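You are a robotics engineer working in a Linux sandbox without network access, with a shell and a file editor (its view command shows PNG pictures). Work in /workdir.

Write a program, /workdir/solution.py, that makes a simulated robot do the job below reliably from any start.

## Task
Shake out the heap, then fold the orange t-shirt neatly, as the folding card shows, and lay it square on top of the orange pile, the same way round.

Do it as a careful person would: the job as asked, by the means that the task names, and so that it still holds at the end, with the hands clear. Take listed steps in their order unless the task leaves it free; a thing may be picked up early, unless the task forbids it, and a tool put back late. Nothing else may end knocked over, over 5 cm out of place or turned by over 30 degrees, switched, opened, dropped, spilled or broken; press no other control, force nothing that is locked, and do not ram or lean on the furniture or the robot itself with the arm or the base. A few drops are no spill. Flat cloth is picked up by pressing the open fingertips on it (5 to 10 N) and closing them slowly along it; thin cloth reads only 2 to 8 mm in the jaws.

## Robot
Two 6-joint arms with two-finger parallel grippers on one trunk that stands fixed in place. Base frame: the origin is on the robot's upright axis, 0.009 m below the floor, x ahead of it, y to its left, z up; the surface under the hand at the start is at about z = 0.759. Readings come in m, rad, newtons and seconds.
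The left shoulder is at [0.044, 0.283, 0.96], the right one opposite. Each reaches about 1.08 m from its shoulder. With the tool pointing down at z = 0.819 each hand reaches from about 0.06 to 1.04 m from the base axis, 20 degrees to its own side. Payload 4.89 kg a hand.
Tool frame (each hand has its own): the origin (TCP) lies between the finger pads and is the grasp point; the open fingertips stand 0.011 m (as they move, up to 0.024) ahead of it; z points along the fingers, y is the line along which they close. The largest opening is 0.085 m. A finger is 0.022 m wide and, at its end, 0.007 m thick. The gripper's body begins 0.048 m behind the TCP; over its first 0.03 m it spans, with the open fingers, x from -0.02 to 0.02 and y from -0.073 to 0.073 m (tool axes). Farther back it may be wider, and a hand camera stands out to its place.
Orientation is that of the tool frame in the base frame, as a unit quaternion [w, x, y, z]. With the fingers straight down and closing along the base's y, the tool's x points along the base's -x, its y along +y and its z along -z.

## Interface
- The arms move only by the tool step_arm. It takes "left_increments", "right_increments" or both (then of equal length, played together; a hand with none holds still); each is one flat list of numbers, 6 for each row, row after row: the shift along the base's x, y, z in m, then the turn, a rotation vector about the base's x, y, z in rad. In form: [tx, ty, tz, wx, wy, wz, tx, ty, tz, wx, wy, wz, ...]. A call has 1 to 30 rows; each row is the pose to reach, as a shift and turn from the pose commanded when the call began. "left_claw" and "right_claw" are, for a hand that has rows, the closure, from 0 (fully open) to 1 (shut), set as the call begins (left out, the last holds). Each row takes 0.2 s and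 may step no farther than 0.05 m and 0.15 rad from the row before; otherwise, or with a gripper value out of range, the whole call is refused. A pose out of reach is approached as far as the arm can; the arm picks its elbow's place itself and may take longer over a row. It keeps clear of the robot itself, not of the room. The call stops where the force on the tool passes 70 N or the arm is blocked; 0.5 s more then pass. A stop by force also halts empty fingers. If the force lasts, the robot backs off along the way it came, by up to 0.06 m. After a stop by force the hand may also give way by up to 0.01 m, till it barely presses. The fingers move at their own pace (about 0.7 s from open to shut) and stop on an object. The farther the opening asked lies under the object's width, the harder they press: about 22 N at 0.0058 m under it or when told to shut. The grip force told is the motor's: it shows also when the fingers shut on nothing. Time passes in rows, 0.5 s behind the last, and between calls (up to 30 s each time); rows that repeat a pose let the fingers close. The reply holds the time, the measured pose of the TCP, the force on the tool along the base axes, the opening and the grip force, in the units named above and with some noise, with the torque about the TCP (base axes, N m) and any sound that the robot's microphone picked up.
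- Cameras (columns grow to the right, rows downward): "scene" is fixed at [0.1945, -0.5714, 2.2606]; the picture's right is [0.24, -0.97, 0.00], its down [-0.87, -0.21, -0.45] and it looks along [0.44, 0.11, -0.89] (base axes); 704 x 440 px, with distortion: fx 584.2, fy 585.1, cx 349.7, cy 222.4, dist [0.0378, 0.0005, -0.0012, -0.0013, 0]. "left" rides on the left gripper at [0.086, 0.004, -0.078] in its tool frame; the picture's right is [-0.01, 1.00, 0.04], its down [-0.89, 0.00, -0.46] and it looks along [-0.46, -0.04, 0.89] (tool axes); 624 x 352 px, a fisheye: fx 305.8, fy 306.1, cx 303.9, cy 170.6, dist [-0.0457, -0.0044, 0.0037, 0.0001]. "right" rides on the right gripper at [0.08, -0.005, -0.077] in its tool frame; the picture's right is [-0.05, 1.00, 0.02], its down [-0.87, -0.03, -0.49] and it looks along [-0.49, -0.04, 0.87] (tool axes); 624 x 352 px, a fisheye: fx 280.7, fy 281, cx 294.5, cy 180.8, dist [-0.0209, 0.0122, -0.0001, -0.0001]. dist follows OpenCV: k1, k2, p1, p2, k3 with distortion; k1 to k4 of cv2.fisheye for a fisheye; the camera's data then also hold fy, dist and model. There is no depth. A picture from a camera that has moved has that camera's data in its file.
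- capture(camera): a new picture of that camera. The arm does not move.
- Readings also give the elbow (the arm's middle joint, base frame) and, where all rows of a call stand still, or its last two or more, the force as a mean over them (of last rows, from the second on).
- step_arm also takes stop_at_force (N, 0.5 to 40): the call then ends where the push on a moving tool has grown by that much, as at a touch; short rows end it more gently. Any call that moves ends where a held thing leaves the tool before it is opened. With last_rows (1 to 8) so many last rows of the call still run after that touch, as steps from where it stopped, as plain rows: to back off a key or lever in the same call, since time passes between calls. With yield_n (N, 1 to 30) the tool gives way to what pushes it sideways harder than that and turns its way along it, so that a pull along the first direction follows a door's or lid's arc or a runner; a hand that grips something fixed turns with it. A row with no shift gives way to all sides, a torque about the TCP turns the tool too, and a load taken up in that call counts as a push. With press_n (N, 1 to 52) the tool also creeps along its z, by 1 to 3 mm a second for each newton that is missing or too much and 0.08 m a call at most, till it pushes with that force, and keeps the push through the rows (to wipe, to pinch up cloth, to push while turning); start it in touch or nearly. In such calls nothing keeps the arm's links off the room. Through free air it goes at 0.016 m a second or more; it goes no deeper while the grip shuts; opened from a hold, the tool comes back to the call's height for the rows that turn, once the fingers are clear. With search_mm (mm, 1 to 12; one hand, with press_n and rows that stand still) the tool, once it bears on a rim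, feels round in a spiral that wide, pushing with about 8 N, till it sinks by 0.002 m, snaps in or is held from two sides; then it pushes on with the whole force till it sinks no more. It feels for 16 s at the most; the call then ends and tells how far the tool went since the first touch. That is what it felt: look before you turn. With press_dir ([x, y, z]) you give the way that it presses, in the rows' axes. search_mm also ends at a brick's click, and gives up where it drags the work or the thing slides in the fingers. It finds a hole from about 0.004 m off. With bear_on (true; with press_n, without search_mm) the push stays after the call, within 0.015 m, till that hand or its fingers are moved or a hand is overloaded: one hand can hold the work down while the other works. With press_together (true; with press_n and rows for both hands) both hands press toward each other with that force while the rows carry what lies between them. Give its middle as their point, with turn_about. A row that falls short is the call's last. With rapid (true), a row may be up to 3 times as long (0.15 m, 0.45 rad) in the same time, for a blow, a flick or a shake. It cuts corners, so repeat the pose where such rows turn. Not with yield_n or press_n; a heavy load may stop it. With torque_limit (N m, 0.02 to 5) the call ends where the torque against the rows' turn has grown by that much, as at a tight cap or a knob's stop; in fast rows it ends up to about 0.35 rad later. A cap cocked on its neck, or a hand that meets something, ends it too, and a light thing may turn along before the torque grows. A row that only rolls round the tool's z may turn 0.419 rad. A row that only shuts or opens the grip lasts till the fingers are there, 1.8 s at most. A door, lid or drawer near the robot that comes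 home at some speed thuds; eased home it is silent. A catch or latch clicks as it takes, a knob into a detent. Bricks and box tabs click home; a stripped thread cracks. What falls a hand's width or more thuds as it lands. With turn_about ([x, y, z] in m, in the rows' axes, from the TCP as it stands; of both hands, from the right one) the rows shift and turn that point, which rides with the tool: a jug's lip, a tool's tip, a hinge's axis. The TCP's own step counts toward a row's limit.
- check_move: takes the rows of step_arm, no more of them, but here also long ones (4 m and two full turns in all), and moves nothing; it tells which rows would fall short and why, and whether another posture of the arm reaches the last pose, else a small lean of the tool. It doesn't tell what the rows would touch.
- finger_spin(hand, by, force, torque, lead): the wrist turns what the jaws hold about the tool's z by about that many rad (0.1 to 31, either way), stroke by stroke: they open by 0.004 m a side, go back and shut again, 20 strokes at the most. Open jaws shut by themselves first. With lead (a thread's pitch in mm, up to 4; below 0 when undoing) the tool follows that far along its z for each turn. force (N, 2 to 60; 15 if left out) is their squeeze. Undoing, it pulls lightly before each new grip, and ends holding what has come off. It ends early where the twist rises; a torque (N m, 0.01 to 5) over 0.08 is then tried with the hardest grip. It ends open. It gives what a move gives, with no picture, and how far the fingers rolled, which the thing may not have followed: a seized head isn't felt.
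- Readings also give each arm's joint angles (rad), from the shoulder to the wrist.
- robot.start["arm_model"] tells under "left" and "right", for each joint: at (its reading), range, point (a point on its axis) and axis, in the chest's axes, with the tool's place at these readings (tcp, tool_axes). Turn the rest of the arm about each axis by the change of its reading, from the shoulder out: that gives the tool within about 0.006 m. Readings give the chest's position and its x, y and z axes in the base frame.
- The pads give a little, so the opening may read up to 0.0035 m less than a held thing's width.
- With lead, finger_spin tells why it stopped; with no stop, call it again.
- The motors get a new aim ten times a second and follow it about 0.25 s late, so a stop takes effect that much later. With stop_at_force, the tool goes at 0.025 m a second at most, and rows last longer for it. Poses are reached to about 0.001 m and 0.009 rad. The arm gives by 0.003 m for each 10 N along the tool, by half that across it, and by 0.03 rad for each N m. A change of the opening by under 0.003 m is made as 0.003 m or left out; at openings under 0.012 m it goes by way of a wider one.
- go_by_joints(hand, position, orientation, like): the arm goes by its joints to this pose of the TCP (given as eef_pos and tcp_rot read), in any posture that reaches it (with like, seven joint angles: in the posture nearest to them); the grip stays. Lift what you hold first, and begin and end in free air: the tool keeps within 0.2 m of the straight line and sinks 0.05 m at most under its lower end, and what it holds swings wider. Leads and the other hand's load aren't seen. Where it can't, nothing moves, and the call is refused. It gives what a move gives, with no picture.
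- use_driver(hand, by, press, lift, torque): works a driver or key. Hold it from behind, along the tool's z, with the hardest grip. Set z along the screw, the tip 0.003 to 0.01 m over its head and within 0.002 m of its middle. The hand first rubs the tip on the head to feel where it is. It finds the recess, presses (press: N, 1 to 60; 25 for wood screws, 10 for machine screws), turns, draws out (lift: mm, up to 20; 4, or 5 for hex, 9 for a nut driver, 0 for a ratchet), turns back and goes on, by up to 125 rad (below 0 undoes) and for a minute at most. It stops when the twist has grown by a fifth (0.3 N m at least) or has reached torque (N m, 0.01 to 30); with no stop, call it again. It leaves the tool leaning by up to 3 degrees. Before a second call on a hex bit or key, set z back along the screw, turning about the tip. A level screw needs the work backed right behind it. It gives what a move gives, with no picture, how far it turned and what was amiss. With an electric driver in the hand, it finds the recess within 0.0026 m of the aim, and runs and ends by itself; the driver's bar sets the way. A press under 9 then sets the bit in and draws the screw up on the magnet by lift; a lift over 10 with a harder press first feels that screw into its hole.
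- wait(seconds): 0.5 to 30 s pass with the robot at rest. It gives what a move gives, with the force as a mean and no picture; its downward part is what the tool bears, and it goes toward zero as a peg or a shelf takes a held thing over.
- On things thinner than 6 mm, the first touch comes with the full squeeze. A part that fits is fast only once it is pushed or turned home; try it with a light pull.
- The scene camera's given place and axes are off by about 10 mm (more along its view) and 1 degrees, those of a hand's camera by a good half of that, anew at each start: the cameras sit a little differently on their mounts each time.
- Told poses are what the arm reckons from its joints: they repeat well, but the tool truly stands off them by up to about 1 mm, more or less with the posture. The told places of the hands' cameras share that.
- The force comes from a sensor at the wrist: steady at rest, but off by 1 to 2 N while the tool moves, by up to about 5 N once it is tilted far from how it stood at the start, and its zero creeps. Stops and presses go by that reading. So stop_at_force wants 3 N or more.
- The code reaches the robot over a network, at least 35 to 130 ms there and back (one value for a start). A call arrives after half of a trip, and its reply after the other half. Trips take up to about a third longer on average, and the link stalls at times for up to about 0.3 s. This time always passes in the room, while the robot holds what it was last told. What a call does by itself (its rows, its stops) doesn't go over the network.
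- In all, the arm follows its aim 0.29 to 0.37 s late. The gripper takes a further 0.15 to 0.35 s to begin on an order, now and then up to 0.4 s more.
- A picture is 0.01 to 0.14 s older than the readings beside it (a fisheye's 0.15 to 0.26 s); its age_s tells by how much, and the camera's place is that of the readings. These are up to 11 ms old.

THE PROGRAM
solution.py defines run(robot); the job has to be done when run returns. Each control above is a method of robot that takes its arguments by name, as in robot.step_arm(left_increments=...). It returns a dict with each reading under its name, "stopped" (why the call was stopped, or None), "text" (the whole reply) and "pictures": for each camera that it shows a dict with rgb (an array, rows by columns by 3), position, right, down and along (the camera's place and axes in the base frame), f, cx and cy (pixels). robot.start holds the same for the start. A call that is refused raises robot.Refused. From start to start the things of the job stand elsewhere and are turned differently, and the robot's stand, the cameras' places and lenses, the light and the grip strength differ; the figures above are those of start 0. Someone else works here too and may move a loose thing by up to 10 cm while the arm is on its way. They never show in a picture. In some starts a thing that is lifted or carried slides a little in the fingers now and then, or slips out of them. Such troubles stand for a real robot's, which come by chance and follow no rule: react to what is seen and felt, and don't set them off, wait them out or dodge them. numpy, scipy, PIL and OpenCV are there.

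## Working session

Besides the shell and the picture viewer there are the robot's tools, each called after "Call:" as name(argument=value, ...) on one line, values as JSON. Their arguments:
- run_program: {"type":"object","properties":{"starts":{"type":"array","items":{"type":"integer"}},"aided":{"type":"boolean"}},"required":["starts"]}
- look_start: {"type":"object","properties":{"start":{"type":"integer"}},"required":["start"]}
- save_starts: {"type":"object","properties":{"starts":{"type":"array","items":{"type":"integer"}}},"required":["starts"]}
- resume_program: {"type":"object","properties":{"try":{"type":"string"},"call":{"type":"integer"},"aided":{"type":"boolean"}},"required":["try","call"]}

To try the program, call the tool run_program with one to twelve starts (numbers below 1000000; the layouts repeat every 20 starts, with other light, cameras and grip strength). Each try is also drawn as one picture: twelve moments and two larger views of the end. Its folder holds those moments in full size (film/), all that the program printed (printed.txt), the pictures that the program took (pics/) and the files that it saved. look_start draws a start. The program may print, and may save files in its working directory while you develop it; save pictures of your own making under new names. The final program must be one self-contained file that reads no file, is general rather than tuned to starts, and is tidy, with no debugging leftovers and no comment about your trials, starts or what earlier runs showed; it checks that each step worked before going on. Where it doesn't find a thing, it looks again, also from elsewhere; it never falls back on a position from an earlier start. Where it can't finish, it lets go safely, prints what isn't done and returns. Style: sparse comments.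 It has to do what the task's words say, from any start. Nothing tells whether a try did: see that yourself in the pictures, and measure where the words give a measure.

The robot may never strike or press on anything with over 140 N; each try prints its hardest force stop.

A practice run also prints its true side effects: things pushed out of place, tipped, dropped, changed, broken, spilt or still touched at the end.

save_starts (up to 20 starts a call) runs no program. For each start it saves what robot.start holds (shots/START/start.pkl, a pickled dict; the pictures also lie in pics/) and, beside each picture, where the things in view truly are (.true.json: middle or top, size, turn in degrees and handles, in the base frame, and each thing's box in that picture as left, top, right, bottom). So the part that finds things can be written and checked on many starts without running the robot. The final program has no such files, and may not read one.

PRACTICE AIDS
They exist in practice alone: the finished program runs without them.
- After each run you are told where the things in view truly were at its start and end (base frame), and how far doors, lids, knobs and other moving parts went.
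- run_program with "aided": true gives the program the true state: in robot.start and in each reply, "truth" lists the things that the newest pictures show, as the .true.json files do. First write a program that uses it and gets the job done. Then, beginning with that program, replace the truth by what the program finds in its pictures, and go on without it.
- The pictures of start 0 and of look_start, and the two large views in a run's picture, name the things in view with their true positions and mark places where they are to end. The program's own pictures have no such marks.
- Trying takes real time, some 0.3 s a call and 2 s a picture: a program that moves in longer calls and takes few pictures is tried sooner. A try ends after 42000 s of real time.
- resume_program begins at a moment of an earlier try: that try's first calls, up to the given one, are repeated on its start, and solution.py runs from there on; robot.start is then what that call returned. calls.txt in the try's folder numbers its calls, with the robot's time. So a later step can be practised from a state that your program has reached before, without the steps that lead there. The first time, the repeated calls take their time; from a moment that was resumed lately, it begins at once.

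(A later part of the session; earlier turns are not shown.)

```bash
cd /workdir/dev && cat see.py pile.py shape.py
```

```text
class Plan:
    """A level grid on which pictures are drawn from above: +x is up, +y is to the left."""

    def __init__(self, lo, hi, res):
        self.hi, self.res = np.asarray(hi, float), res
        n = np.round((self.hi - lo) / res).astype(int)
        self.shape = tuple(n)
        self.xy = self.hi - res * np.stack(np.meshgrid(np.arange(n[0]), np.arange(n[1]), indexing="ij"), -1)

    def pixel(self, xy):
        return ((self.hi - np.asarray(xy)) / self.res)[..., ::-1]

    def place(self, uv):
        return self.hi - self.res * np.asarray(uv, float)[..., ::-1]

    def sample(self, img, xy):
        uv = self.pixel(xy)
        return ndimage.map_coordinates(np.asarray(img, np.float32), [uv[..., 1], uv[..., 0]], order=1, mode="nearest")

    def fill(self, polygon):
        m = np.zeros(self.shape, np.uint8)
        cv2.fillPoly(m, [np.round(self.pixel(polygon) * 16).astype(np.int32)], 1, shift=4)
        return m > 0

    def draw(self, pic, z):
        """The picture as it falls on height z, and how far each cell lies inside its usable part."""
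        uv = project(pic, np.dstack([self.xy, np.broadcast_to(z, self.shape)])).astype(np.float32)
        rgb = cv2.remap(np.asarray(pic["rgb"], np.float32), uv[..., 0], uv[..., 1], cv2.INTER_LINEAR)
        return rgb, cv2.remap(usable(pic), uv[..., 0], uv[..., 1], cv2.INTER_LINEAR)

    def outline(self, mask):
        found = cv2.findContours(mask.astype(np.uint8), cv2.RETR_EXTERNAL, cv2.CHAIN_APPROX_NONE)[0]
        return self.place(max(found, key=cv2.contourArea)[:, 0])


def disc(r):
    r = max(1, int(round(r)))
    return cv2.getStructuringElement(cv2.MORPH_ELLIPSE, (2 * r + 1, 2 * r + 1))


def morph(mask, op, r):
    return cv2.morphologyEx(mask.astype(np.uint8), op, disc(r)) > 0


def usable(pic):
    """Pixel distance from the picture's rim and from the hand's own fingers."""
    if "usable" not in pic:
        h, w = pic["rgb"].shape[:2]
        ok = np.zeros((h, w), np.uint8)
        ok[2:-2, 2:-2] = 1
        if pic.get("model") == "fisheye":
            v, u = np.mgrid[:h, :w]
            ok[np.hypot(u - pic["cx"], v - pic["cy"]) > 1.03 * pic["f"]] = 0
        if "tool" in pic:
            p, R, width = pic["tool"]
            for s in (-1, 1):
                for a, b, x, near, far in ((width / 2 - 0.006, width / 2 + 0.018, 0.017, -0.03, tip_ahead(width) + 0.006),
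                                           (min(width / 2, 0.02), 0.075, 0.025, -0.06, tip_ahead(width) - 0.04)):
                    box = np.array([[i, s * j, k] for i in (-x, x) for j in (a, b) for k in (near, far)])
                    uv = project(pic, p + box @ R.T)
                    uv = uv[uv[:, 0] > -1e3]
                    if len(uv) > 2:
                        cv2.fillConvexPoly(ok, cv2.convexHull(uv.astype(np.int32)), 0)
        pic["usable"] = cv2.distanceTransform(ok, cv2.DIST_L2, 3)
    return pic["usable"]


def tip_ahead(width):
    return np.sqrt(0.057**2 - max(width / 2 - 0.006, 0) ** 2) - 0.033


def balanced(rgb, where):
    """Colours relative to the bare table top."""
    px = rgb[where]
    px = px[px.min(1) >= np.percentile(px.min(1), 55)]
    return rgb / np.maximum(np.median(px, 0), 1)


def warmth(c):
    return (c[..., 0] - c[..., 2]) / (c[..., 0] + c[..., 2] + 0.04)


def redness(c):
    return (c[..., 0] - c[..., 1]) / (c[..., 0] + c[..., 1] + 0.04)


def turn2(a):
    return np.array([[np.cos(a), -np.sin(a)], [np.sin(a), np.cos(a)]])


class Table:
    """The top's own frame: depth from its front edge, and y from its left edge (negative on the top)."""

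    def __init__(self, pics, z):
        plan = Plan((0.1, -0.9), (1.25, 0.8), 0.004)
        views = {}
        for pic in pics:
            rgb, w = plan.draw(pic, z)
            ahead = (w > 3) & (np.linalg.norm(plan.xy - (0.6, -0.25), axis=-1) < 0.25)
            c = cv2.GaussianBlur(balanced(rgb, ahead), (0, 0), 0.8)
            light = np.clip(np.log(c[..., 2] + 0.02) - 2 * np.abs(warmth(c)), -0.6, 0.1)
            views.setdefault(pic["camera"], []).append(np.where(w > 3, light, np.nan))

        def profile(pts, score):
            per_camera = []
            for lights in views.values():
                s = np.concatenate([score(plan.sample(light, pts)) for light in lights], 1)
                seen = np.isfinite(s)
                per_camera.append(np.where(seen, s, 0).sum(1) / (seen.sum(1) + 20))
            return np.min([ndimage.maximum_filter1d(s, 5) for s in per_camera], 0) + 0.3 * np.mean(per_camera, 0)

        step = lambda v: np.clip(np.roll(v, -2, 0) - np.roll(v, 2, 0), -0.4, 0.4)
        groove = lambda v: np.clip(np.roll(v, -7, 0) + np.roll(v, 7, 0) - 2 * v, -0.1, 0.1)
        mesh = lambda a, b: np.stack(np.meshgrid(a, b, indexing="ij"), -1)
        xs, ys = np.arange(0.14, 0.48, 0.004), np.arange(0.7, -0.3, -0.004)
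        best = None
        for a in np.radians(np.arange(-16, 16.1, 1.0)):
            side = profile(mesh(ys, np.arange(0.4, 0.85, 0.008))[..., ::-1] @ turn2(a).T, step)[3:-3]
            left = ys[3 + side.argmax()]
            front = profile(mesh(xs, left - np.arange(0.03, 0.7, 0.008)) @ turn2(a).T, step)[3:-3]
            if best is None or side.max() + front.max() > best[0]:
                best = side.max() + front.max(), min(side.max(), front.max()), a, xs[3 + front.argmax()], left
        _, self.contrast, self.angle, front, left = best
        self.axes, self.z = turn2(self.angle), z
        self.corner = self.axes @ [front, left]
        ds = np.arange(0.62, 0.92, 0.004)
        back = profile(self.base(mesh(ds, -np.arange(0.03, 0.6, 0.008))), groove)[8:-8]
        self.depth = ds[8 + back.argmax()]

    def base(self, q):
        return self.corner + np.asarray(q, float) @ self.axes.T

    def own(self, xy):
        return (np.asarray(xy, float)[..., :2] - self.corner) @ self.axes

    def inside(self, xy):
        q = self.own(xy)
        return np.minimum(np.minimum(q[..., 0], self.depth - q[..., 0]), -q[..., 1])


def mosaic(plan, pics, z, table):
    total, weight = np.zeros((*plan.shape, 3), np.float32), np.zeros(plan.shape, np.float32)
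    top = table.inside(plan.xy) > 0.01
    for pic in pics:
        rgb, w = plan.draw(pic, z)
        if (top & (w > 2)).sum() < 200:
            continue
        slant = np.linalg.norm(plan.xy - pic["position"][:2], axis=-1) / (pic["position"][2] - z)
        w = np.clip((w - 1.5) / 12, 0, 1) * (np.exp(-14 * slant) + 1e-12)
        total += (balanced(rgb, top & (w > 0)) * w[..., None]).astype(np.float32)
        weight += w
    return total / np.maximum(weight, 1e-30)[..., None], weight > 0


def orange_blobs(plan, colour, where):
    """Patches of orange cloth, largest first, each with its print (the pale marks within it)."""
    c = cv2.GaussianBlur(colour, (0, 0), 0.8)
    w, r = warmth(c), redness(c)
    hue = where & (w > 0.15) & (r < 0.8 * w) & (r > 0.1 * w)
    if hue.sum() < 50:
        return []
    strong = hue & (w + r > 0.72 * np.percentile((w + r)[hue], 70))
    strong = morph(ndimage.binary_fill_holes(morph(strong, cv2.MORPH_OPEN, 0.005 / plan.res)), cv2.MORPH_OPEN, 0.02 / plan.res)
    labels, n = ndimage.label(strong)
    blobs = []
    for k in range(1, n + 1):
        m = labels == k
        if m.sum() * plan.res**2 > 0.008:
            core = morph(m, cv2.MORPH_ERODE, 0.02 / plan.res)
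            pale = core & (w < 0.6 * np.median(w[m]))
            blobs.append(dict(mask=m, area=m.sum() * plan.res**2, middle=plan.xy[m].mean(0), tone=np.median((w + r)[m]),
                              print=pale.sum() * plan.res**2))
    return sorted(blobs, key=lambda b: -b["area"])


def print_image(plan, pic, z):
    """How pale each cell is next to the orange cloth round it: 0 on cloth, about 1 on the print."""
    rgb, w = plan.draw(pic, z)
    pale = rgb[..., 2] / (rgb[..., 0] + 5)
    low, high = np.percentile(pale, (35, 97))
    return np.clip((pale - low) / (high - low + 1e-6), 0, 1.2).astype(np.float32), w.min() > 1


def on_level(pic, uv, z):
    d = rays(pic, uv)
    return pic["position"] + d * ((z - pic["position"][2]) / d[:, 2:])


def calibrate(pics, middle):
    """Mount correction that makes all views agree on the pile's print, and the print's place."""
    plan = Plan(middle[:2] - 0.062, middle[:2] + 0.062, 0.001)
    window = np.clip((0.062 - np.linalg.norm(plan.xy - middle[:2], axis=-1)) / 0.01, 0, 1).astype(np.float32)
    views = [(pic, img) for pic in pics for img, whole in [print_image(plan, pic, middle[2])] if whole]
    if len(views) < 4:
        return None
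    views.sort(key=lambda v: v[0]["position"][2])
    marks = plan.pixel(middle[:2] + 0.025 * np.array([[1, 0], [0, 1], [-1, 0], [0, -1]]))
    seen = []
    for pic, img in views:
        match = cv2.matchTemplate(np.pad(img * window, 25), views[0][1] * window, cv2.TM_CCOEFF)
        warp = np.c_[np.eye(2), np.array(cv2.minMaxLoc(match)[3]) - 25].astype(np.float32)
        try:
            score, warp = cv2.findTransformECC(views[0][1], img, warp, cv2.MOTION_EUCLIDEAN, (3, 60, 1e-5), (window > 0.5).astype(np.uint8), 5)
        except cv2.error:
            continue
        if score > 0.7:
            xy = plan.place(marks @ warp[:, :2].T + warp[:, 2])
            seen.append((pic, project(pic, np.c_[xy, np.full(4, middle[2])])))
    if len(seen) < 4:
        return None

    def misfit(v):
        xy = np.array([on_level(corrected(pic, v[:6]), uv, v[6])[:, :2] for pic, uv in seen])
        return np.r_[(xy - xy.mean(0)).ravel() / 0.0006, v[:3] / 0.004, v[3:6] / 0.008, (v[6] - middle[2]) / 0.003]

    fit = optimize.least_squares(misfit, np.r_[np.zeros(6), middle[2]], loss="soft_l1", x_scale=0.01)
    return fit.x[:6], fit.x[6], 0.0006 * np.sqrt(np.mean(fit.fun[:-7] ** 2))


# Half the outline of a flat t-shirt: (up from the hem, out from the middle).
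CUT = {"hem": (0, 0.16), "armpit": (0.26, 0.16), "cuff": (0.243, 0.192), "sleeve": (0.325, 0.24),
       "shoulder": (0.39, 0.14), "collar": (0.42, 0.052)}
OUTLINE = np.array([(u, -v) for u, v in CUT.values()] + [(0.407, 0)] + list(CUT.values())[::-1])


def resample(polygon, step):
    closed = np.vstack([polygon, polygon[:1]])
    if np.sum(closed[:-1, 0] * closed[1:, 1] - closed[:-1, 1] * closed[1:, 0]) < 0:
        closed = closed[::-1]
    s = np.r_[0, np.cumsum(np.linalg.norm(np.diff(closed, axis=0), axis=1))]
    t = np.linspace(0, s[-1], max(8, int(s[-1] / step)), endpoint=False)
    return np.c_[np.interp(t, s, closed[:, 0]), np.interp(t, s, closed[:, 1])]


def normals(points, reach=1):
    d = np.roll(points, -reach, 0) - np.roll(points, reach, 0)
    return np.c_[d[:, 1], -d[:, 0]] / (np.linalg.norm(d, axis=1, keepdims=True) + 1e-12)


def left_of(v):
    return np.array([-v[1], v[0]])


def rigid(a, b, w):
    """The turn and shift that bring the points a nearest to b."""
    ma, mb = w @ a / w.sum(), w @ b / w.sum()
    c = ((a - ma) * w[:, None]).T @ (b - mb)
    R = turn2(np.arctan2(c[0, 1] - c[1, 0], c[0, 0] + c[1, 1]))
    return R, mb - R @ ma


class Cloth:
    """The shirt as it is seen from above."""

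    def __init__(self, plan, mask, pale, cut_off):
        self.plan, self.mask, self.pale, self.cut_off = plan, mask, pale, plan.xy[cut_off]
        self.print = pale.sum() * plan.res**2
        self.area, self.middle = mask.sum() * plan.res**2, plan.xy[mask].mean(0)
        self.edge = resample(ndimage.gaussian_filter1d(plan.outline(mask), 1.5, axis=0, mode="wrap"), 0.005)
        self.normal = normals(self.edge)
        self.depth = cv2.distanceTransform(mask.astype(np.uint8), cv2.DIST_L2, 5) * plan.res

    def corners(self):
        """Outward corners of the outline as (index, how far the outline turns there), sharpest first."""
        e = self.edge
        a, b = e - np.roll(e, 8, 0), np.roll(e, -8, 0) - e
        turn = np.arctan2(a[:, 0] * b[:, 1] - a[:, 1] * b[:, 0], (a * b).sum(1))
        peaks = np.flatnonzero((turn == ndimage.maximum_filter1d(turn, 13, mode="wrap")) & (turn > 0.5))
        return sorted(((i, turn[i]) for i in peaks), key=lambda c: -c[1])

    def run(self, i, j):
        n = len(self.edge)
        return self.edge[(i + np.arange((j - i) % n + 1)) % n]

    def hems(self, width):
        """Straight edges as long as the hem with square, straight sides: (misfit, corner, corner)."""
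        found = []
        corners = [i for i, turn in self.corners() if turn > 0.8]
        for i in corners:
            for j in corners:
                a, b = self.edge[i], self.edge[j]
                length = np.linalg.norm(b - a)
                if not 0.87 * width < length < 1.08 * width:
                    continue
                along = unit(b - a)
                inward = left_of(along)
                misfit = ((length / width - 0.98) / 0.06) ** 2 + (np.abs((self.run(i, j) - a) @ inward).max() / 0.02) ** 2
                skews = []
                for side in (self.run(i - 30, i - 5)[::-1], self.run(j + 5, j + 30)):
                    d = unit(side[-1] - side[0])
                    skews.append(np.arctan2(d @ along, d @ inward))
                    misfit += 0.5 * (np.abs((side - side[0]) @ left_of(d)).max() / 0.012) ** 2
                misfit += (np.mean(skews) / 0.25) ** 2 + ((skews[0] - skews[1]) / 0.3) ** 2
                found.append((misfit, a, b))
        return sorted(found, key=lambda f: f[0])

    def spot(self, target, closing, reach):
        """The place nearest to the target at which both pads, reach to either side, rest on cloth."""
        xy = self.plan.xy[self.depth > 0.006]
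        pads = [a * reach * closing + b * 0.011 * left_of(closing) for a in (-1, 1) for b in (-1, 0, 1)]
        off = sum(self.plan.sample(self.mask, xy + pad) < 0.5 for pad in pads)
        return xy[np.argmin(np.linalg.norm(xy - target, axis=1) + 0.006 * off)]

    def ends(self):
        e = self.edge
        return e[list(np.unravel_index(np.linalg.norm(e[:, None] - e, axis=-1).argmax(), (len(e), len(e))))]

    def tips(self):
        """The corners of the largest quadrangle in the outline."""
        hull = cv2.convexHull(self.edge.astype(np.float32))[:, 0].astype(float)
        d = hull[:, None] - hull
        area = d[:, :, None, 0] * d[:, None, :, 1] - d[:, :, None, 1] * d[:, None, :, 0]
        i, j = np.unravel_index((area.max(2) - area.min(2)).argmax(), area.shape[:2])
        return hull[[i, area[i, j].argmax(), j, area[i, j].argmin()]]


class Fit:
    """The t-shirt's outline, laid on the seen one and bent to follow it."""

    def __init__(self, cloth, scale):
        self.scale = scale
        self.model = model = resample(scale * OUTLINE, 0.008)
        self.seen = np.c_[cloth.edge, 0.02 * cloth.normal]
        self.tree = cKDTree(self.seen)
        tries = []
        for a in np.arange(0, 2 * np.pi, np.pi / 8):
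            R = turn2(a)
            shift = cloth.middle - R @ model.mean(0)
            for reach in (0.05, 0.04, 0.03, 0.03, 0.02, 0.02, 0.015, 0.015, 0.015):
                goal, w, miss = self.match(model @ R.T + shift, reach)
                R, shift = rigid(model, goal, w)
            tries.append((miss, R, shift))
        self.miss, self.axes, self.shift = min(tries, key=lambda t: t[0])
        straight = self.line = model @ self.axes.T + self.shift
        K = self.kernel(model)
        for reach in (0.04, 0.04, 0.03, 0.03, 0.02, 0.02, 0.015, 0.015, 0.01, 0.01, 0.01, 0.01):
            goal, w, self.rest = self.match(self.line, reach)
            self.pull = np.linalg.solve(K + np.diag((0.5 * reach) ** 2 / (w + 1e-6)), goal - straight)
            self.line = straight + K @ self.pull

    def kernel(self, q):
        d2 = ((q[:, None] - self.model) ** 2).sum(-1)
        return 0.015**2 * np.exp(-d2 / (2 * 0.2**2)) + 0.007**2 * np.exp(-d2 / (2 * 0.07**2))

    def match(self, line, reach):
        own = np.c_[line, 0.02 * normals(line)]
        d, j = self.tree.query(own)
        e, i = cKDTree(own).query(self.seen)
        w, back = 1 / (1 + (d / reach) ** 2) ** 2, 0.6 / (1 + (e / reach) ** 2) ** 2
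        total = self.seen[j, :2] * w[:, None]
        np.add.at(total, i, self.seen[:, :2] * back[:, None])
        np.add.at(w, i, back)
        return total / w[:, None], w, (np.minimum(d, 0.04).mean() + np.minimum(e, 0.04).mean()) / 2

    def at(self, u, v):
        q = self.scale * np.array([[u, v]], float)
        return (q @ self.axes.T + self.shift + self.kernel(q) @ self.pull)[0]

    def point(self, name, side):
        return self.at(CUT[name][0], side * CUT[name][1])

    def follow(self, cloth, part):
        """Move along with the given part of the outline."""
        tree = cKDTree(np.c_[cloth.edge, 0.02 * cloth.normal])
        for reach in (0.03, 0.02, 0.015, 0.01, 0.01, 0.006, 0.006, 0.006, 0.006):
            d, j = tree.query(np.c_[self.line, 0.02 * normals(self.line)][part])
            R, shift = rigid(self.line[part], cloth.edge[j], 1 / (1 + (d / reach) ** 2) ** 2)
            self.line, self.pull = self.line @ R.T + shift, self.pull @ R.T
            self.axes, self.shift = R @ self.axes, R @ self.shift + shift
        return np.median(d)


class Box:
    """The rectangle of a folded garment: u runs from the middle of its foot toward the collar."""

    def __init__(self, cloth, toward):
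        n, a = normals(cloth.edge, 3), heading(toward)
        a += np.angle(np.exp(4j * (heading(n.T) - a)).mean()) / 4
        self.angle, self.axes = a, turn2(a)
        q, n = cloth.edge @ self.axes, n @ self.axes
        rim = lambda k, s: np.median(q[s * n[:, k] >= min(0.9, (s * n[:, k]).max()), k])
        lo, hi = np.array([rim(0, -1), rim(1, -1)]), np.array([rim(0, 1), rim(1, 1)])
        self.origin = self.axes @ [lo[0], (lo[1] + hi[1]) / 2]
        self.length, self.width = hi - lo
        self.middle, self.edge = self.at(self.length / 2, 0), cloth.edge
        self.excess = np.maximum(lo - q, q - hi).max()
        self.fill = cloth.area / (self.length * self.width)

    def at(self, u, v):
        return self.origin + self.axes @ [u, v]


def find_cloth(plan, pics, z, table, where):
    """The largest patch that is cloth in every picture that shows it."""
    top = table.inside(plan.xy) > 0.003
    w = np.full(plan.shape, np.inf)
    for pic in pics:
        rgb, inside = plan.draw(pic, z)
        if (top & (inside > 3)).sum() > 200:
            warm = warmth(cv2.GaussianBlur(balanced(rgb, top & (inside > 3)), (0, 0), 0.0013 / plan.res))
            w = np.where(inside > 3, np.minimum(w, warm), w)
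    seen = np.isfinite(w)
    w = np.where(seen & top & where, w, 0)
    labels, n = ndimage.label(morph(w > 0.15, cv2.MORPH_OPEN, 0.004 / plan.res))
    if n == 0:
        return None
    rough = labels == 1 + np.argmax(np.bincount(labels.ravel())[1:])
    orange = morph(rough, cv2.MORPH_DILATE, 0.004 / plan.res) & (w > 0.42 * np.median(w[rough]))
    closed = ndimage.binary_fill_holes(morph(orange, cv2.MORPH_CLOSE, 0.012 / plan.res))
    mask = ndimage.binary_fill_holes(orange | morph(closed, cv2.MORPH_ERODE, 0.004 / plan.res))
    if mask.sum() * plan.res**2 < 0.008:
        return None
    pale = morph(mask, cv2.MORPH_ERODE, 0.012 / plan.res) & seen & (w < 0.55 * np.median(w[rough]))
    return Cloth(plan, mask, pale, mask & morph(~seen, cv2.MORPH_DILATE, 2))
```

```bash
cd /workdir/dev && cat reach.py dbg.py x1.py st3d.py views.py notes.py util.py
```

```text
LEAN = 0.6


class Reach:
    """Shares paths between the hands so that the arms get along them with the least strain."""

    def __init__(self, hands, table):
        self.hands, self.table = hands, table

    def grip(self, xy, height, inward, lean=0.0):
        """A state with the jaws closing along inward, and the fingers leaning that way."""
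        return state(xy, self.table.z + height, heading(inward) - np.pi / 2, lean * np.asarray(inward))

    def strain(self, h, s):
        arm = self.hands.arm[h]
        real = arm.within_reach(s)
        q = arm.posture(real)
        forced, height = np.linalg.norm(real[4:] - s[4:]), s[2] - self.table.z
        if height < 0.002:
            cost = 6 * abs(real[4:] @ [-np.sin(s[3]), np.cos(s[3])]) + 2 * forced
        elif height < 0.07:
            cost = 0.6 * forced**2
        else:
            cost = max(0, np.linalg.norm(real[4:]) - 0.7)
        lowest = min(min(a[2], b[2]) - r for a, b, r in q["links"][:-2])
        limits = self.table.z + 0.01 - lowest, 0.01 - q["spare"], 0.17 - q["span"], 0.3 * (abs(q["roll"]) - 2.9)
        return cost + 30 * sum(max(0, v) for v in limits)

    def alone(self, h, way, camera=(-1.0, 0.0)):
        """The path with its yaw turned by the half turns that suit this hand: (strain, path)."""
        options = []
        for k in range(-3, 4):
            turned = np.array(way) + [0, 0, 0, k * np.pi, 0, 0]
            if abs(turned[:, 3].mean() - heading(turned[:, :2].mean(0) - self.hands.arm[h].base[:2])) < np.pi:
                facing = np.array([np.cos(turned[0, 3]), np.sin(turned[0, 3])]) @ camera
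                options.append((sum(self.strain(h, s) for s in turned) + 0.1 * (facing + np.linalg.norm(camera)), turned))
        return min(options, key=lambda o: o[0])

    def together(self, left, right):
        """Legs for both hands, leaning apart as far as the arms need: (strain, legs)."""
        H = self.hands
        across = unit(left[0][:2] - right[0][:2])
        near = 30 if np.linalg.norm(left[0][:2] - right[0][:2]) < 0.2 else 1
        own = {h: self.alone(h, way, near * SIDE[h] * across) for h, way in zip(HANDS, (left, right))}
        total, legs = own["left"][0] + own["right"][0], []
        for a, b in zip(own["left"][1], own["right"][1]):
            tilt, best = np.r_[0, 0, 0, 0, unit(a[:2] - b[:2])], None
            for apart in (0, 0.08, 0.16, 0.24, 0.32):
                leg = {"left": a - apart * tilt, "right": b + apart * tilt}
                lack = max(0, 0.025 - H.gap({h: H.arm[h].within_reach(leg[h]) for h in HANDS}))
                if best is None or 0.5 * apart + 30 * lack < best[0]:
                    best = 0.5 * apart + 30 * lack, leg
                if lack == 0:
                    break
            total += best[0]
            legs.append(best[1])
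        return total, legs

    def share(self, one, other):
        return min(self.together(one, other), self.together(other, one), key=lambda o: o[0])

    def flip(self, point, inward, line, floor, lean):
        """The path that takes an edge over the line (a point and a direction) to its mirror image."""
        across = left_of(line[1])
        distance = (line[0] - point) @ across
        turn = wrap(heading(2 * (inward @ across) * across - inward) - heading(inward))
        way = []
        for t in np.linspace(0, 1, 5):
            height = 0.75 * abs(distance) * (1 - abs(2 * t - 1) ** 1.5) + floor * t
            s = self.grip(point + 2 * t * distance * across, height, inward)
            way.append(s + np.r_[0, 0, 0, t * turn, -lean * t**2 * turn2(t * turn) @ inward])
        return way


class Bed:
    """A place to lay the shirt: u from its hem, v across; with way -1 the hands change sides."""

    def __init__(self, reach, origin, angle, way):
        self.reach, self.origin, self.axes, self.way = reach, origin, turn2(angle), way

    def at(self, u, v):
        return self.origin + self.axes @ [u, v]

    def held(self, u, height, half, lean=0.0):
        return [self.reach.grip(self.at(u, SIDE[h] * self.way * half), height, self.axes[:, 0], lean) for h in HANDS]

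    def strain(self, limit):
        """Strain of laying the shirt here and of folding it, counted until it passes the limit."""
        R, (up, across) = self.reach, self.axes.T
        lay = [self.held(0.47, 0.42, 0.14), self.held(0.2, 0.17, 0.14), self.held(0.02, 0.015, 0.14, LEAN)]
        if self.way > 0:
            lay += [self.held(0.02, 0.08, 0.22), self.held(0.28, 0, 0.14)]
        total = R.together(*zip(*lay))[0]
        folds = [[((0.02, s * 0.135), -s * across, (self.at(0, s * 0.085), up)),
                  ((0.32, s * 0.21), -s * across, (self.at(0, s * 0.085), up))] for s in (1, -1)]
        folds.append([((0.025, s * 0.05), up, (self.at(0.2, 0), across)) for s in (1, -1)])
        for grips in folds:
            if total < limit:
                total += R.share(*(R.flip(self.at(*p), inward, line, 0.015, LEAN)[::2] for p, inward, line in grips))[0]
        return total


def choose_bed(reach, way, pile):
    T, best = reach.table, (np.inf, None)
    for turn in np.radians([0, -10, 10, -20, 20, -30, 30]):
        for depth in (0.38, 0.34, 0.42, 0.3, 0.46, 0.26):
            for side in (-0.32, -0.28, -0.36, -0.24):
                a = T.angle + turn + (np.pi if way < 0 else 0)
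                bed = Bed(reach, T.base((depth, side)) - turn2(a) @ [0.21, 0], a, way)
                outline = resample(OUTLINE, 0.03) @ bed.axes.T + bed.origin
                room = min(T.inside(outline).min(), cKDTree(pile.edge).query(outline)[0].min() - 0.05, T.depth - 0.1 - T.own(outline)[:, 0].max())
                cost = 0.2 * abs(turn) + 800 * max(0, 0.05 - room) ** 2
                if cost < best[0]:
                    cost += bed.strain(best[0] - cost)
                    best = min(best, (cost, bed), key=lambda b: b[0])
    return best


import time, pickle, traceback
np.set_printoptions(precision=3, suppress=True, linewidth=200)
T0 = time.time()
D = dict(n=0, truth=None, pile=None)
def note(*a):
    with open('notes.txt', 'a') as f:
        print(*a, file=f)
def truth(A, name='orange t-shirt'):
    for t in (A.now.get('truth') or []):
        if t['name'] == name:
            return t
def say(A, s):
    t = truth(A)
    extra = [l[:150] for l in A.now['text'].split('\n') if not l.startswith(('time_s', 'left_', 'right_', 'chest', 'head', 'left joints', 'right joints'))]
    note('==', s, 'real', round(time.time() - T0), 'sim', A.now['time_s'], *[x for h in HANDS for x in (h[0].upper(), A.pose(h)[0] + TIP * A.pose(h)[1][:, 2], A.width(h), A.force(h))], extra or '')
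    if t and 'own_corners' in t:
        note('     own', np.array(t['own_corners']).tolist(), 'neck', t['neck'], 'open', t['lies_open'], 'top', t['top_z'])
def tag(name):
    D['n'] += 1
    return f"v{D['n']:02d}_{name}"
def slim(pics):
    return [{k: v for k, v in p.items() if k != 'usable'} for p in pics]
def keep(J, name, pics, z, cloth):
    t = tag(name)
    say(J.hands, f'view {t} area {cloth and round(cloth.area, 4)} print {cloth and round(cloth.print * 1e6)}')
    pickle.dump(dict(pics=slim(pics), z=z, truth=truth(J.hands), all=J.hands.now.get('truth'), at=dict(J.hands.at)), open(t + '.pkl', 'wb'))
def snap(J, name, cams=HANDS):
    t = tag(name)
    for c in cams:
        cv2.imwrite(f'{t}_{c}.jpg', np.asarray(J.hands.robot.capture(camera=c)['pictures'][c]['rgb'], np.uint8)[..., ::-1])
def peek(J, name, target):
    H = J.hands
    d = unit(target[:2] - H.arm['left'].base[:2])
    far = max(0.42, np.linalg.norm(target[:2] - H.arm['left'].base[:2]) - 0.8)
    H.move({'left': H.facing('left', target, far, heading(d), 0.8 * d)})
    snap(J, name, ('left', 'right', 'scene'))
    H.move({'left': J.park['left']})
def variant(robot, table):
    heaps = {0: (0.8, -0.05), 1: (0.742, 0.011), 2: (0.776, -0.144), 3: (0.722, 0.014), 4: (0.737, 0.188), 5: (0.744, -0.053), 6: (0.809, -0.059), 7: (0.864, -0.165), 8: (0.706, 0.231), 9: (0.713, 0.055), 10: (0.773, -0.133), 11: (0.749, -0.07), 12: (0.706, 0.205), 13: (0.783, 0.036), 14: (0.783, -0.22), 15: (0.811, 0.252), 16: (0.807, 0.24), 17: (0.859, -0.137), 18: (0.864, -0.203), 19: (0.73, 0.12)}
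    c = [t['centre'][:2] for t in robot.start.get('truth') or [] if t['name'] == 'orange t-shirt'] or [D["hint"]]
    k = min(table, key=lambda k: np.linalg.norm(np.array(heaps[k]) - c[0]))
    note('layout', k, table[k])
    return table[k]
def stereo(J, name, middle, z, angle):
    H = J.hands; pics = []
    for d in ((-0.06, 0), (0, -0.07), (0.06, 0), (0, 0.07)):
        J.travel({"left": J.park["left"], "right": moved(H.facing("right", np.r_[middle, z], 0.3, angle, -0.25 * np.array([np.cos(angle), np.sin(angle)]) - 3 * turn2(angle) @ d), turn2(angle) @ d)}, OPENING)
        pics.append(H.look("right"))
    keep(J, name, pics, z, None)

def body_checks(H, robot):
    out = []
    for h in HANDS:
        for az in (-60, -30, 0, 30, 60):
            for z in (0.78, 0.9, 1.05):
                for yaw in (-1.57, 0, 1.57):
                    a = np.radians(az); d = np.array([np.cos(a), np.sin(a)])
                    S = [H.arm[h].within_reach(state(H.arm[h].base[:2] + r * d, z, a + yaw)) for r in np.arange(0.4, 0.155, -0.01)]
                    r = robot.check_move(**{h + '_increments': [float(x) for p, R in map(tool_pose, S) for x in (*(p - H.aim[h][0]), *Rot.from_matrix(R @ H.aim[h][1].T).as_rotvec())]})
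                    out.append((h, az, z, yaw, S, r['text']))
    pickle.dump(out, open('checks.pkl', 'wb'))

def experiment(J, H, T, robot):
    V.update(w=0.028, on=-0.005, lean=0.6)
    body_checks(H, robot)
    cloth = J.view('packet', 0.008)
    box = Box(cloth, (1, 0))
    stereo(J, 'packet3d', box.middle, T.z + 0.02, 0)
    R, pile = J.reach, J.pile
    opening = 0.04
    g = np.array([box.length - 0.036, 0]); n = np.array([-1.0, 0]); hang = g[0]
    first = R.grip(box.at(*g), 0, box.axes @ n, 0.12)
    end, out = pile.at(g[0] + (pile.length - box.length) / 2, -g[1]), pile.axes @ (n * [1, -1])
    top = J.pile_top - T.z
    options = []
    for turn in wrap(heading(out) - heading(box.axes @ n)) + np.array([-np.pi, np.pi]):
        lay = [R.grip(end + out * d, top + height, out, lean) for d, height, lean in
               ((hang + 0.02, hang + 0.05, 0), (hang + 0.02, hang + 0.01, 0), (0.05, 0.06, V['lean'] / 2), (0, 0.016, V['lean']))]
        up = np.r_[first[:4], 0, 0]
        way = [up, moved(up, 0.7 * hang * box.axes @ n, 0.75 * hang), moved(up, 0.9 * hang * box.axes @ n, top + hang + 0.05)]
        options.append(R.alone("right", way + [np.r_[s[:3], first[3] + turn, s[4:]] for s in lay]))
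    strain, way = min(options, key=lambda o: o[0])
    way[0][4:] = first[4:]
    legs = [{"right": s} for s in way]
    J.pinch(legs[0], box.middle, opening, 0.003)
    J.carry({"right": moved(way[0], 0.01 * box.axes @ n, 0.04)})
    snap(J, 'low', ('right',))
    J.carry(*(dict(leg, step=0.03) for leg in legs[1:3]))
    say(H, 'up')
    peek(J, 'hang', H.at['right'][:3] - [0, 0, 0.09])
    J.carry(legs[3])
    J.put(legs[4:], 0.02, 'stack')
    stereo(J, 'placed', pile.middle, J.pile_top + 0.02, 0)
"""st3d.py files... : height maps by plane sweep"""
import sys
from util import *
from lib import *
def sweep(plan,pics,zs,win=9):
    cost=[]
    G=[]
    for p in pics:
        g=np.log(p['rgb'].astype(np.float32).sum(-1)+10); g=cv2.GaussianBlur(g,(0,0),0.7)-cv2.GaussianBlur(g,(0,0),2.5)
        g=g/np.sqrt(cv2.GaussianBlur(g*g,(0,0),4)+1e-6); G.append(g)
    for z in zs:
        I=[];M=[]
        for p,g in zip(pics,G):
            uv=project(p,np.dstack([plan.xy,np.full(plan.shape,z)])).astype(np.float32)
            m=cv2.remap(usable(p),uv[...,0],uv[...,1],cv2.INTER_LINEAR)>2
            I.append(cv2.remap(g,uv[...,0],uv[...,1],cv2.INTER_LINEAR)*m); M.append(m)
        I=np.array(I); n=np.sum(M,0)
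        c=(I.sum(0)**2-(I**2).sum(0))/np.maximum(n*(n-1),1)
        cost.append(cv2.GaussianBlur(c,(0,0),0.005/plan.res))
    cost=ndimage.gaussian_filter1d(np.array(cost),0.7,axis=0)
    return zs[cost.argmax(0)],cost.max(0)
def render(f,px=300):
    V=pickle.load(open(f,'rb')); S,T=survey(f.split('/')[-2]); placed='placed' in f
    c=S['pile'][:2] if placed else np.array(V['truth']['corners'])[:,:2].mean(0)
    plan=Plan(c-0.16,c+0.16,0.32/px); z0=T.z+(0.038 if placed else 0)
    Z,Q=sweep(plan,V['pics'],np.arange(T.z-0.002,z0+0.07,0.002))
    rgb,w=plan.draw(V['pics'][0],ndimage.median_filter(np.where(Q>0.2,Z,z0+0.01),7)); rgb=np.clip(rgb*1.2,0,255).astype(np.uint8)
    hm=cv2.applyColorMap(np.clip((Z-z0)/0.05*255,0,255).astype(np.uint8),cv2.COLORMAP_TURBO)[...,::-1].copy(); hm[Q<0.17]=0
    for i in range(px//12,px,px//8):
        for j in range(px//12,px,px//8):
            if Q[i,j]>0.17: cv2.putText(hm,'%d'%round(1000*(Z[i,j]-z0)),(j-7,i+4),0,0.36,(0,0,0),1)
    cv2.putText(rgb,f.split('/')[-2]+' '+f.split('/')[-1][:-4]+' top %d'%(1000*(V['truth']['top_z']-z0)),(3,12),0,0.38,(0,0,255),1)
    return rgb,hm
if __name__=='__main__':
    grid([im for f in sys.argv[1:] for im in render(f)],6)
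"""views.py cols px run[:pattern] ..."""
import sys,re
from util import *
from lib import *
cols,px=int(sys.argv[1]),int(sys.argv[2]); ims=[]
for a in sys.argv[3:]:
    run,_,pat=a.partition(':'); S,T=survey(run); n=0
    for f in sorted(glob.glob(f'/workdir/runs/{run}/v*.pkl')):
        name=os.path.basename(f)[:-4]
        if pat and not re.search(pat,name): continue
        V=pickle.load(open(f,'rb')); t=V['truth']
        small=re.search('packet|placed',name); r=0.17 if small else 0.27
        if 'placed' in name: c=S['pile'][:2]
        elif 'c' in V: c=V['c']
        else: q=np.array(t['corners'])[:,:2]; c=(q.min(0)+q.max(0))/2
        plan=Plan(c-r,c+r,2*r/px)
        col,seen=mosaic(plan,V['pics'],V['z'],T)
        ims.append(paint(plan,col,V.get('lines',[]),(t['own_corners']+[t['neck']]) if t and not small else [],run[9:]+' '+name)); n+=1
    if os.environ.get('ROWS'): ims+=[ims[-1]*0]*(-n%cols)
grid(ims,cols)
import sys,re
for f in sys.argv[1:]:
    out=[];last=0;real=0
    for l in open(f'/workdir/runs/{f}/notes.txt'):
        m=re.match(r'== (.*) real (\d+) sim ([\d.]+) L \[(.*?)\] ([\d.e-]+) \[(.*?)\] R \[(.*?)\] ([\d.e-]+) \[(.*?)\] ?(.*)',l)
        if not m:
            if re.match(r'[A-Z]{3}|layout|hem|strain|follow',l): out.append('['+re.sub(r'(\.\d{3})\d+',r'\1',l.strip().replace('np.float64',''))+']')
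            continue
        n=m[1]; dt=float(m[3])-last; last=float(m[3]); real=m[2]
        F=lambda s:round(sum(float(x)**2 for x in s.split())**.5)
        W=lambda s:'-' if float(s)>0.017 else '%.1f'%(float(s)*1000)
        ex=m[10] if m[10] and 'changed by as much' not in m[10] else ''
        if n.startswith('view'): out.append(n[5:].replace('area ','').replace('print ','p'))
        elif n.startswith('press'): out.append(f'F{F(m[6])}/{F(m[9])}')
        elif n.startswith(('shut','spread')) or ex:
            out.append(f"{n}({dt:.0f}s {W(m[5])}/{W(m[8])}){ex[:200]}")
    print(f,'real',real,' '.join(out)); print()
import json, glob, os
import numpy as np
from PIL import Image
def load(png):
    d=json.load(open(png[:-4]+'.json'))
    for k in ('position','right','down','along','dist'): d[k]=np.array(d[k])
    d['rgb']=np.array(Image.open(png).convert('RGB')); d['name']=png
    return d
def pics(run, cam=''):
    return [load(f) for f in sorted(glob.glob(f'/workdir/runs/{run}/pics/*{cam}.png'))]
def grid(ims, cols, out='/workdir/pics/a.png'):
    ims=[np.dstack([i]*3) if i.ndim==2 else i for i in ims]
    h=max(i.shape[0] for i in ims); w=max(i.shape[1] for i in ims)
    W=np.zeros((h*((len(ims)+cols-1)//cols),w*cols,3),np.uint8)
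    for k,i in enumerate(ims): W[h*(k//cols):h*(k//cols)+i.shape[0],w*(k%cols):w*(k%cols)+i.shape[1]]=i
    Image.fromarray(W).save(out)
import pickle
def withtool(P, s, width=0.085):
    from lib import cam_axes, Rot
    st=pickle.load(open(f'/workdir/shots/{s}/start.pkl','rb'))
    for p in P:
        h=p['name'].split('_')[-1][:-4]; p['camera']=h
        if h=='scene': continue
        w,x,y,z=st[h+'_tcp_rot']; R0=Rot.from_quat([x,y,z,w]).as_matrix(); q=st['pictures'][h]
        mp,mR=R0.T@(q['position']-np.array(st[h+'_eef_pos'])),R0.T@cam_axes(q).T
        R=cam_axes(p).T@mR.T
        p['tool']=(p['position']-R@mp,R,width)
    return P
def survey(run):
    import lib
    S=pickle.load(open(f'/workdir/runs/{run}/survey.pkl','rb')); T=lib.Table.__new__(lib.Table); vars(T).update(S['table'])
    return S,T
def paint(plan,colour,lines=(),points=(),text=''):
    import cv2
    im = np.ascontiguousarray(np.clip(colour * 225, 0, 255).astype(np.uint8))
    for k, l in enumerate(lines):
        cv2.polylines(im, [np.round(plan.pixel(l) * 16).astype(np.int32)], True, [(0, 0, 255), (0, 160, 0), (200, 0, 200)][k % 3], 1, cv2.LINE_AA, 4)
    for p in points: cv2.circle(im, tuple(int(v) for v in plan.pixel(p[:2])), 3, (0, 0, 0), -1)
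    for k,t in enumerate(text.split('\n')): cv2.putText(im,t,(3,13+14*k),0,0.42,(200,0,0),1,cv2.LINE_AA)
    return im
```

```bash
cd /workdir && ls runs; ls runs/009_start20 runs/010* | head -80; cat dev/mk.sh dev/fake.py dev/mont.py
```

```text
002_start1
003_start1
004_start3
004_start4
004_start9
005_start0
005_start1
005_start12
005_start14
005_start15
005_start16
005_start18
005_start2
005_start4
005_start6
005_start7
005_start8
006_start0
006_start1
006_start12
006_start14
006_start15
006_start7
007_start0
008_start1
009_start20
009_start21
009_start23
009_start27
009_start32
009_start34
010_start21
runs/009_start20:
calls.txt
film
film.png
notes.txt
pics
printed.txt
solution.py
survey.pkl
v01_after_line.pkl
v02_wide_held_left.jpg
v02_wide_held_right.jpg
v03_after_lift.pkl
v04_half0.pkl
v05_half1.pkl
v06_half2.pkl
v07_half0.pkl
v08_half1.pkl
v09_hem_held_left.jpg
v09_hem_held_right.jpg
v10_after_hem.pkl
v11_side-1_held_left.jpg
v11_side-1_held_right.jpg
v12_side-1.pkl
v13_side1_held_left.jpg
v13_side1_held_right.jpg
v14_side1.pkl
v15_hemfold_held_left.jpg
v15_hemfold_held_right.jpg
v16_packet.pkl
v17_hang_left.jpg
v17_hang_right.jpg
v17_hang_scene.jpg
v18_over_right.jpg
v18_over_scene.jpg
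v19_stack_held_left.jpg
v19_stack_held_right.jpg
v20_placed.pkl
v21_side_right.jpg
v21_side_scene.jpg

runs/010_start21:
calls.txt
checks.pkl
film
film.png
notes.txt
pics
printed.txt
solution.py
survey.pkl
v01_packet.pkl
v02_packet3d.pkl
v03_low_right.jpg
v04_hang_left.jpg
v04_hang_right.jpg
v04_hang_scene.jpg
v05_stack_held_left.jpg
v05_stack_held_right.jpg
v06_placed.pkl
#!/bin/bash
cd /workdir/dev; cat "$@" > ../solution.py; python3 -m py_compile ../solution.py; date
"""Kinematic stand-in for the robot, to catch crashes and over-long rows before a real try."""
import sys, os, pickle, runpy, numpy as np, cv2
from scipy.spatial.transform import Rotation as Rot
sys.path.insert(0,'/workdir/dev')
from util import *
import cam
class Fake:
    class Refused(Exception): pass
    def __init__(s, k):
        s.start=pickle.load(open(f'/workdir/shots/{k}/start.pkl','rb')); s.now={a:b for a,b in s.start.items() if a!='pictures'}
        s.P=withtool(pics(f'005_start{k}')[3:],k); s.t=0
        s.mount={}
        for h in ('left','right'):
            p,R=s.pose(h); q=s.start['pictures'][h]; s.mount[h]=R.T@(q['position']-p),R.T@cam.cam_axes(q).T
        import lib
        s.plan=lib.Plan((0,-1.3),(1.3,0.9),0.002); s.T=T=lib.Table(s.P,0.75); s.n=0
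        s.tex=(np.clip(lib.mosaic(s.plan,s.P,0.755,T)[0]*200,0,255)).astype(np.uint8)
    def pose(s,h):
        w,x,y,z=s.now[h+'_tcp_rot']; return np.array(s.now[h+'_eef_pos']),Rot.from_quat([x,y,z,w]).as_matrix()
    def step_arm(s,**a):
        if any(s.now[h+'_grip_width']<0.005 and a.get(h+'_claw',1)<0.9 for h in ('left','right')): s.stage()
        s.now=dict(s.now,stopped=None,text=''); g=3 if a.get('rapid') else 1
        for h in ('left','right'):
            if h+'_increments' not in a:
                assert h+'_claw' not in a; continue
            r=np.array(a[h+'_increments']).reshape(-1,6); assert 1<=len(r)<=30
            rr=np.vstack([np.zeros(6),r]); assert np.linalg.norm(np.diff(rr[:,:3],axis=0),axis=1).max()<=0.05*g
            Q=Rot.from_rotvec(rr[:,3:]); assert (Q[1:]*Q[:-1].inv()).magnitude().max()<=0.15*g
            p,R=s.pose(h); p=p+r[-1,:3]; x,y,z,w=(Q[-1]*Rot.from_matrix(R)).as_quat()
            if 'stop_at_force' in a and p[2]>1: p=p-0.85*r[-1,:3]
            if 'stop_at_force' in a: p[2]=max(p[2],0.779); s.now['stopped']='force'
            s.now[h+'_eef_pos']=list(p); s.now[h+'_tcp_rot']=[w,x,y,z]
            if h+'_claw' in a: s.now[h+'_grip_width']=max(0.004,0.085*(1-a[h+'_claw']))
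            n=len(r)
        s.t+=0.2*n+0.6; s.now['time_s']=round(s.t,1)
        return s.now
    def stage(s):
        import lib
        s.n+=1; T=s.T
        q=T.own(s.plan.xy); free=(q[...,0]>0.01)&(q[...,0]<T.depth-0.01)&(q[...,1]<-0.005)&(q[...,1]>-0.58)
        s.tex[free]=200
        O=lib.OUTLINE.copy()
        if s.n==1: O=O*[-1,1]+[0.32,0]; O[:,0]=np.maximum(O[:,0],0)
        if s.n>=3: O[:,1]=np.maximum(O[:,1],-0.088)
        if s.n>=4: O[:,1]=np.minimum(O[:,1],0.088)
        if s.n>=5: O[:,0]=np.maximum(O[:,0],0.2)
        if s.n<6: s.tex[s.plan.fill(T.base(O+[0.1,-0.27]))]=(180,100,30)
    def wait(s,seconds): return s.now
    def check_move(s,**a): return dict(text='')
    def capture(s,camera):
        q=dict(s.start['pictures'][camera])
        if camera!='scene':
            p,R=s.pose(camera); mp,mR=s.mount[camera]; q['position']=p+R@mp; q['right'],q['down'],q['along']=(R@mR).T
            v,u=np.mgrid[:352,:624]; d=cam.rays(q,np.dstack([u,v])).reshape(352,624,3)
            xy=q['position'][:2]+d[...,:2]*((0.755-q['position'][2])/np.minimum(d[...,2:],-1e-3))
            uv=s.plan.pixel(xy).astype(np.float32); q['rgb']=cv2.remap(s.tex,np.ascontiguousarray(uv[...,0]),np.ascontiguousarray(uv[...,1]),cv2.INTER_LINEAR)
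        return dict(pictures={camera:q})
if __name__=='__main__':
    os.makedirs('/tmp/fake',exist_ok=True); os.system('rm -f /tmp/fake/*'); F=Fake(int(sys.argv[1])); os.chdir('/tmp/fake')
    runpy.run_path('/workdir/solution.py')['run'](F); print('sim',F.t)
import sys
from PIL import Image, ImageDraw
out=sys.argv[1]; cols=int(sys.argv[2]); sc=float(sys.argv[3]); fs=sys.argv[4:]
ims=[Image.open(f).convert('RGB') for f in fs]
ims=[i.resize((int(i.width*sc),int(i.height*sc)),Image.LANCZOS) for i in ims]
w=max(i.width for i in ims);h=max(i.height for i in ims)
W=Image.new('RGB',(w*cols,h*((len(ims)+cols-1)//cols)))
for k,(i,f) in enumerate(zip(ims,fs)):
    W.paste(i,(w*(k%cols),h*(k//cols)))
    ImageDraw.Draw(W).text((w*(k%cols)+3,h*(k//cols)+3),f.replace('runs/','').replace('/pics','').replace('.png',''),fill=(0,0,255),stroke_width=1,stroke_fill=(255,255,255))
W.save(out)
```

View /workdir/start0/pics/000_scene.png

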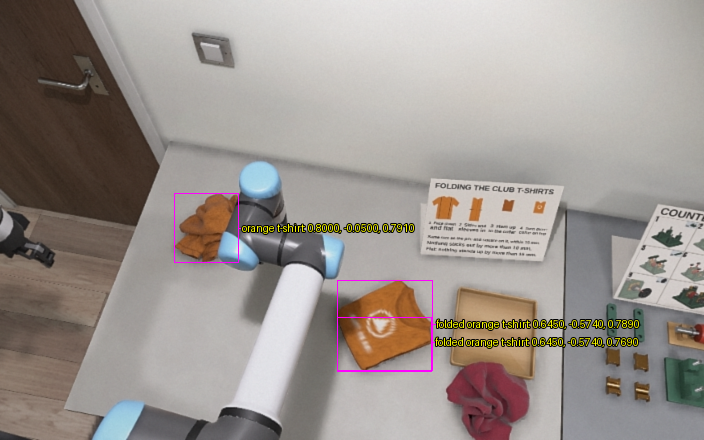

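```bash
cd /workdir && python3 dev/mont.py pics/a.png 3 0.8 runs/009_start20/v17_hang_left.jpg runs/009_start20/v17_hang_right.jpg runs/009_start20/v19_stack_held_right.jpg runs/009_start20/v21_side_right.jpg runs/009_start32/v*_hang_left.jpg runs/009_start32/v*_side_right.jpg; cd dev; python3 st3d.py ../runs/010_start21/v02_packet3d.pkl; cp ../pics/a.png ../pics/b.png; cd ..; python3 dev/mont.py pics/a.png 3 0.8 runs/009_start20/v17_hang_left.jpg runs/009_start20/v17_hang_right.jpg runs/009_start20/v19_stack_held_right.jpg runs/009_start20/v21_side_right.jpg runs/009_start32/v*_hang_left.jpg runs/009_start32/v*_side_right.jpg
```

```text
(no output)
```

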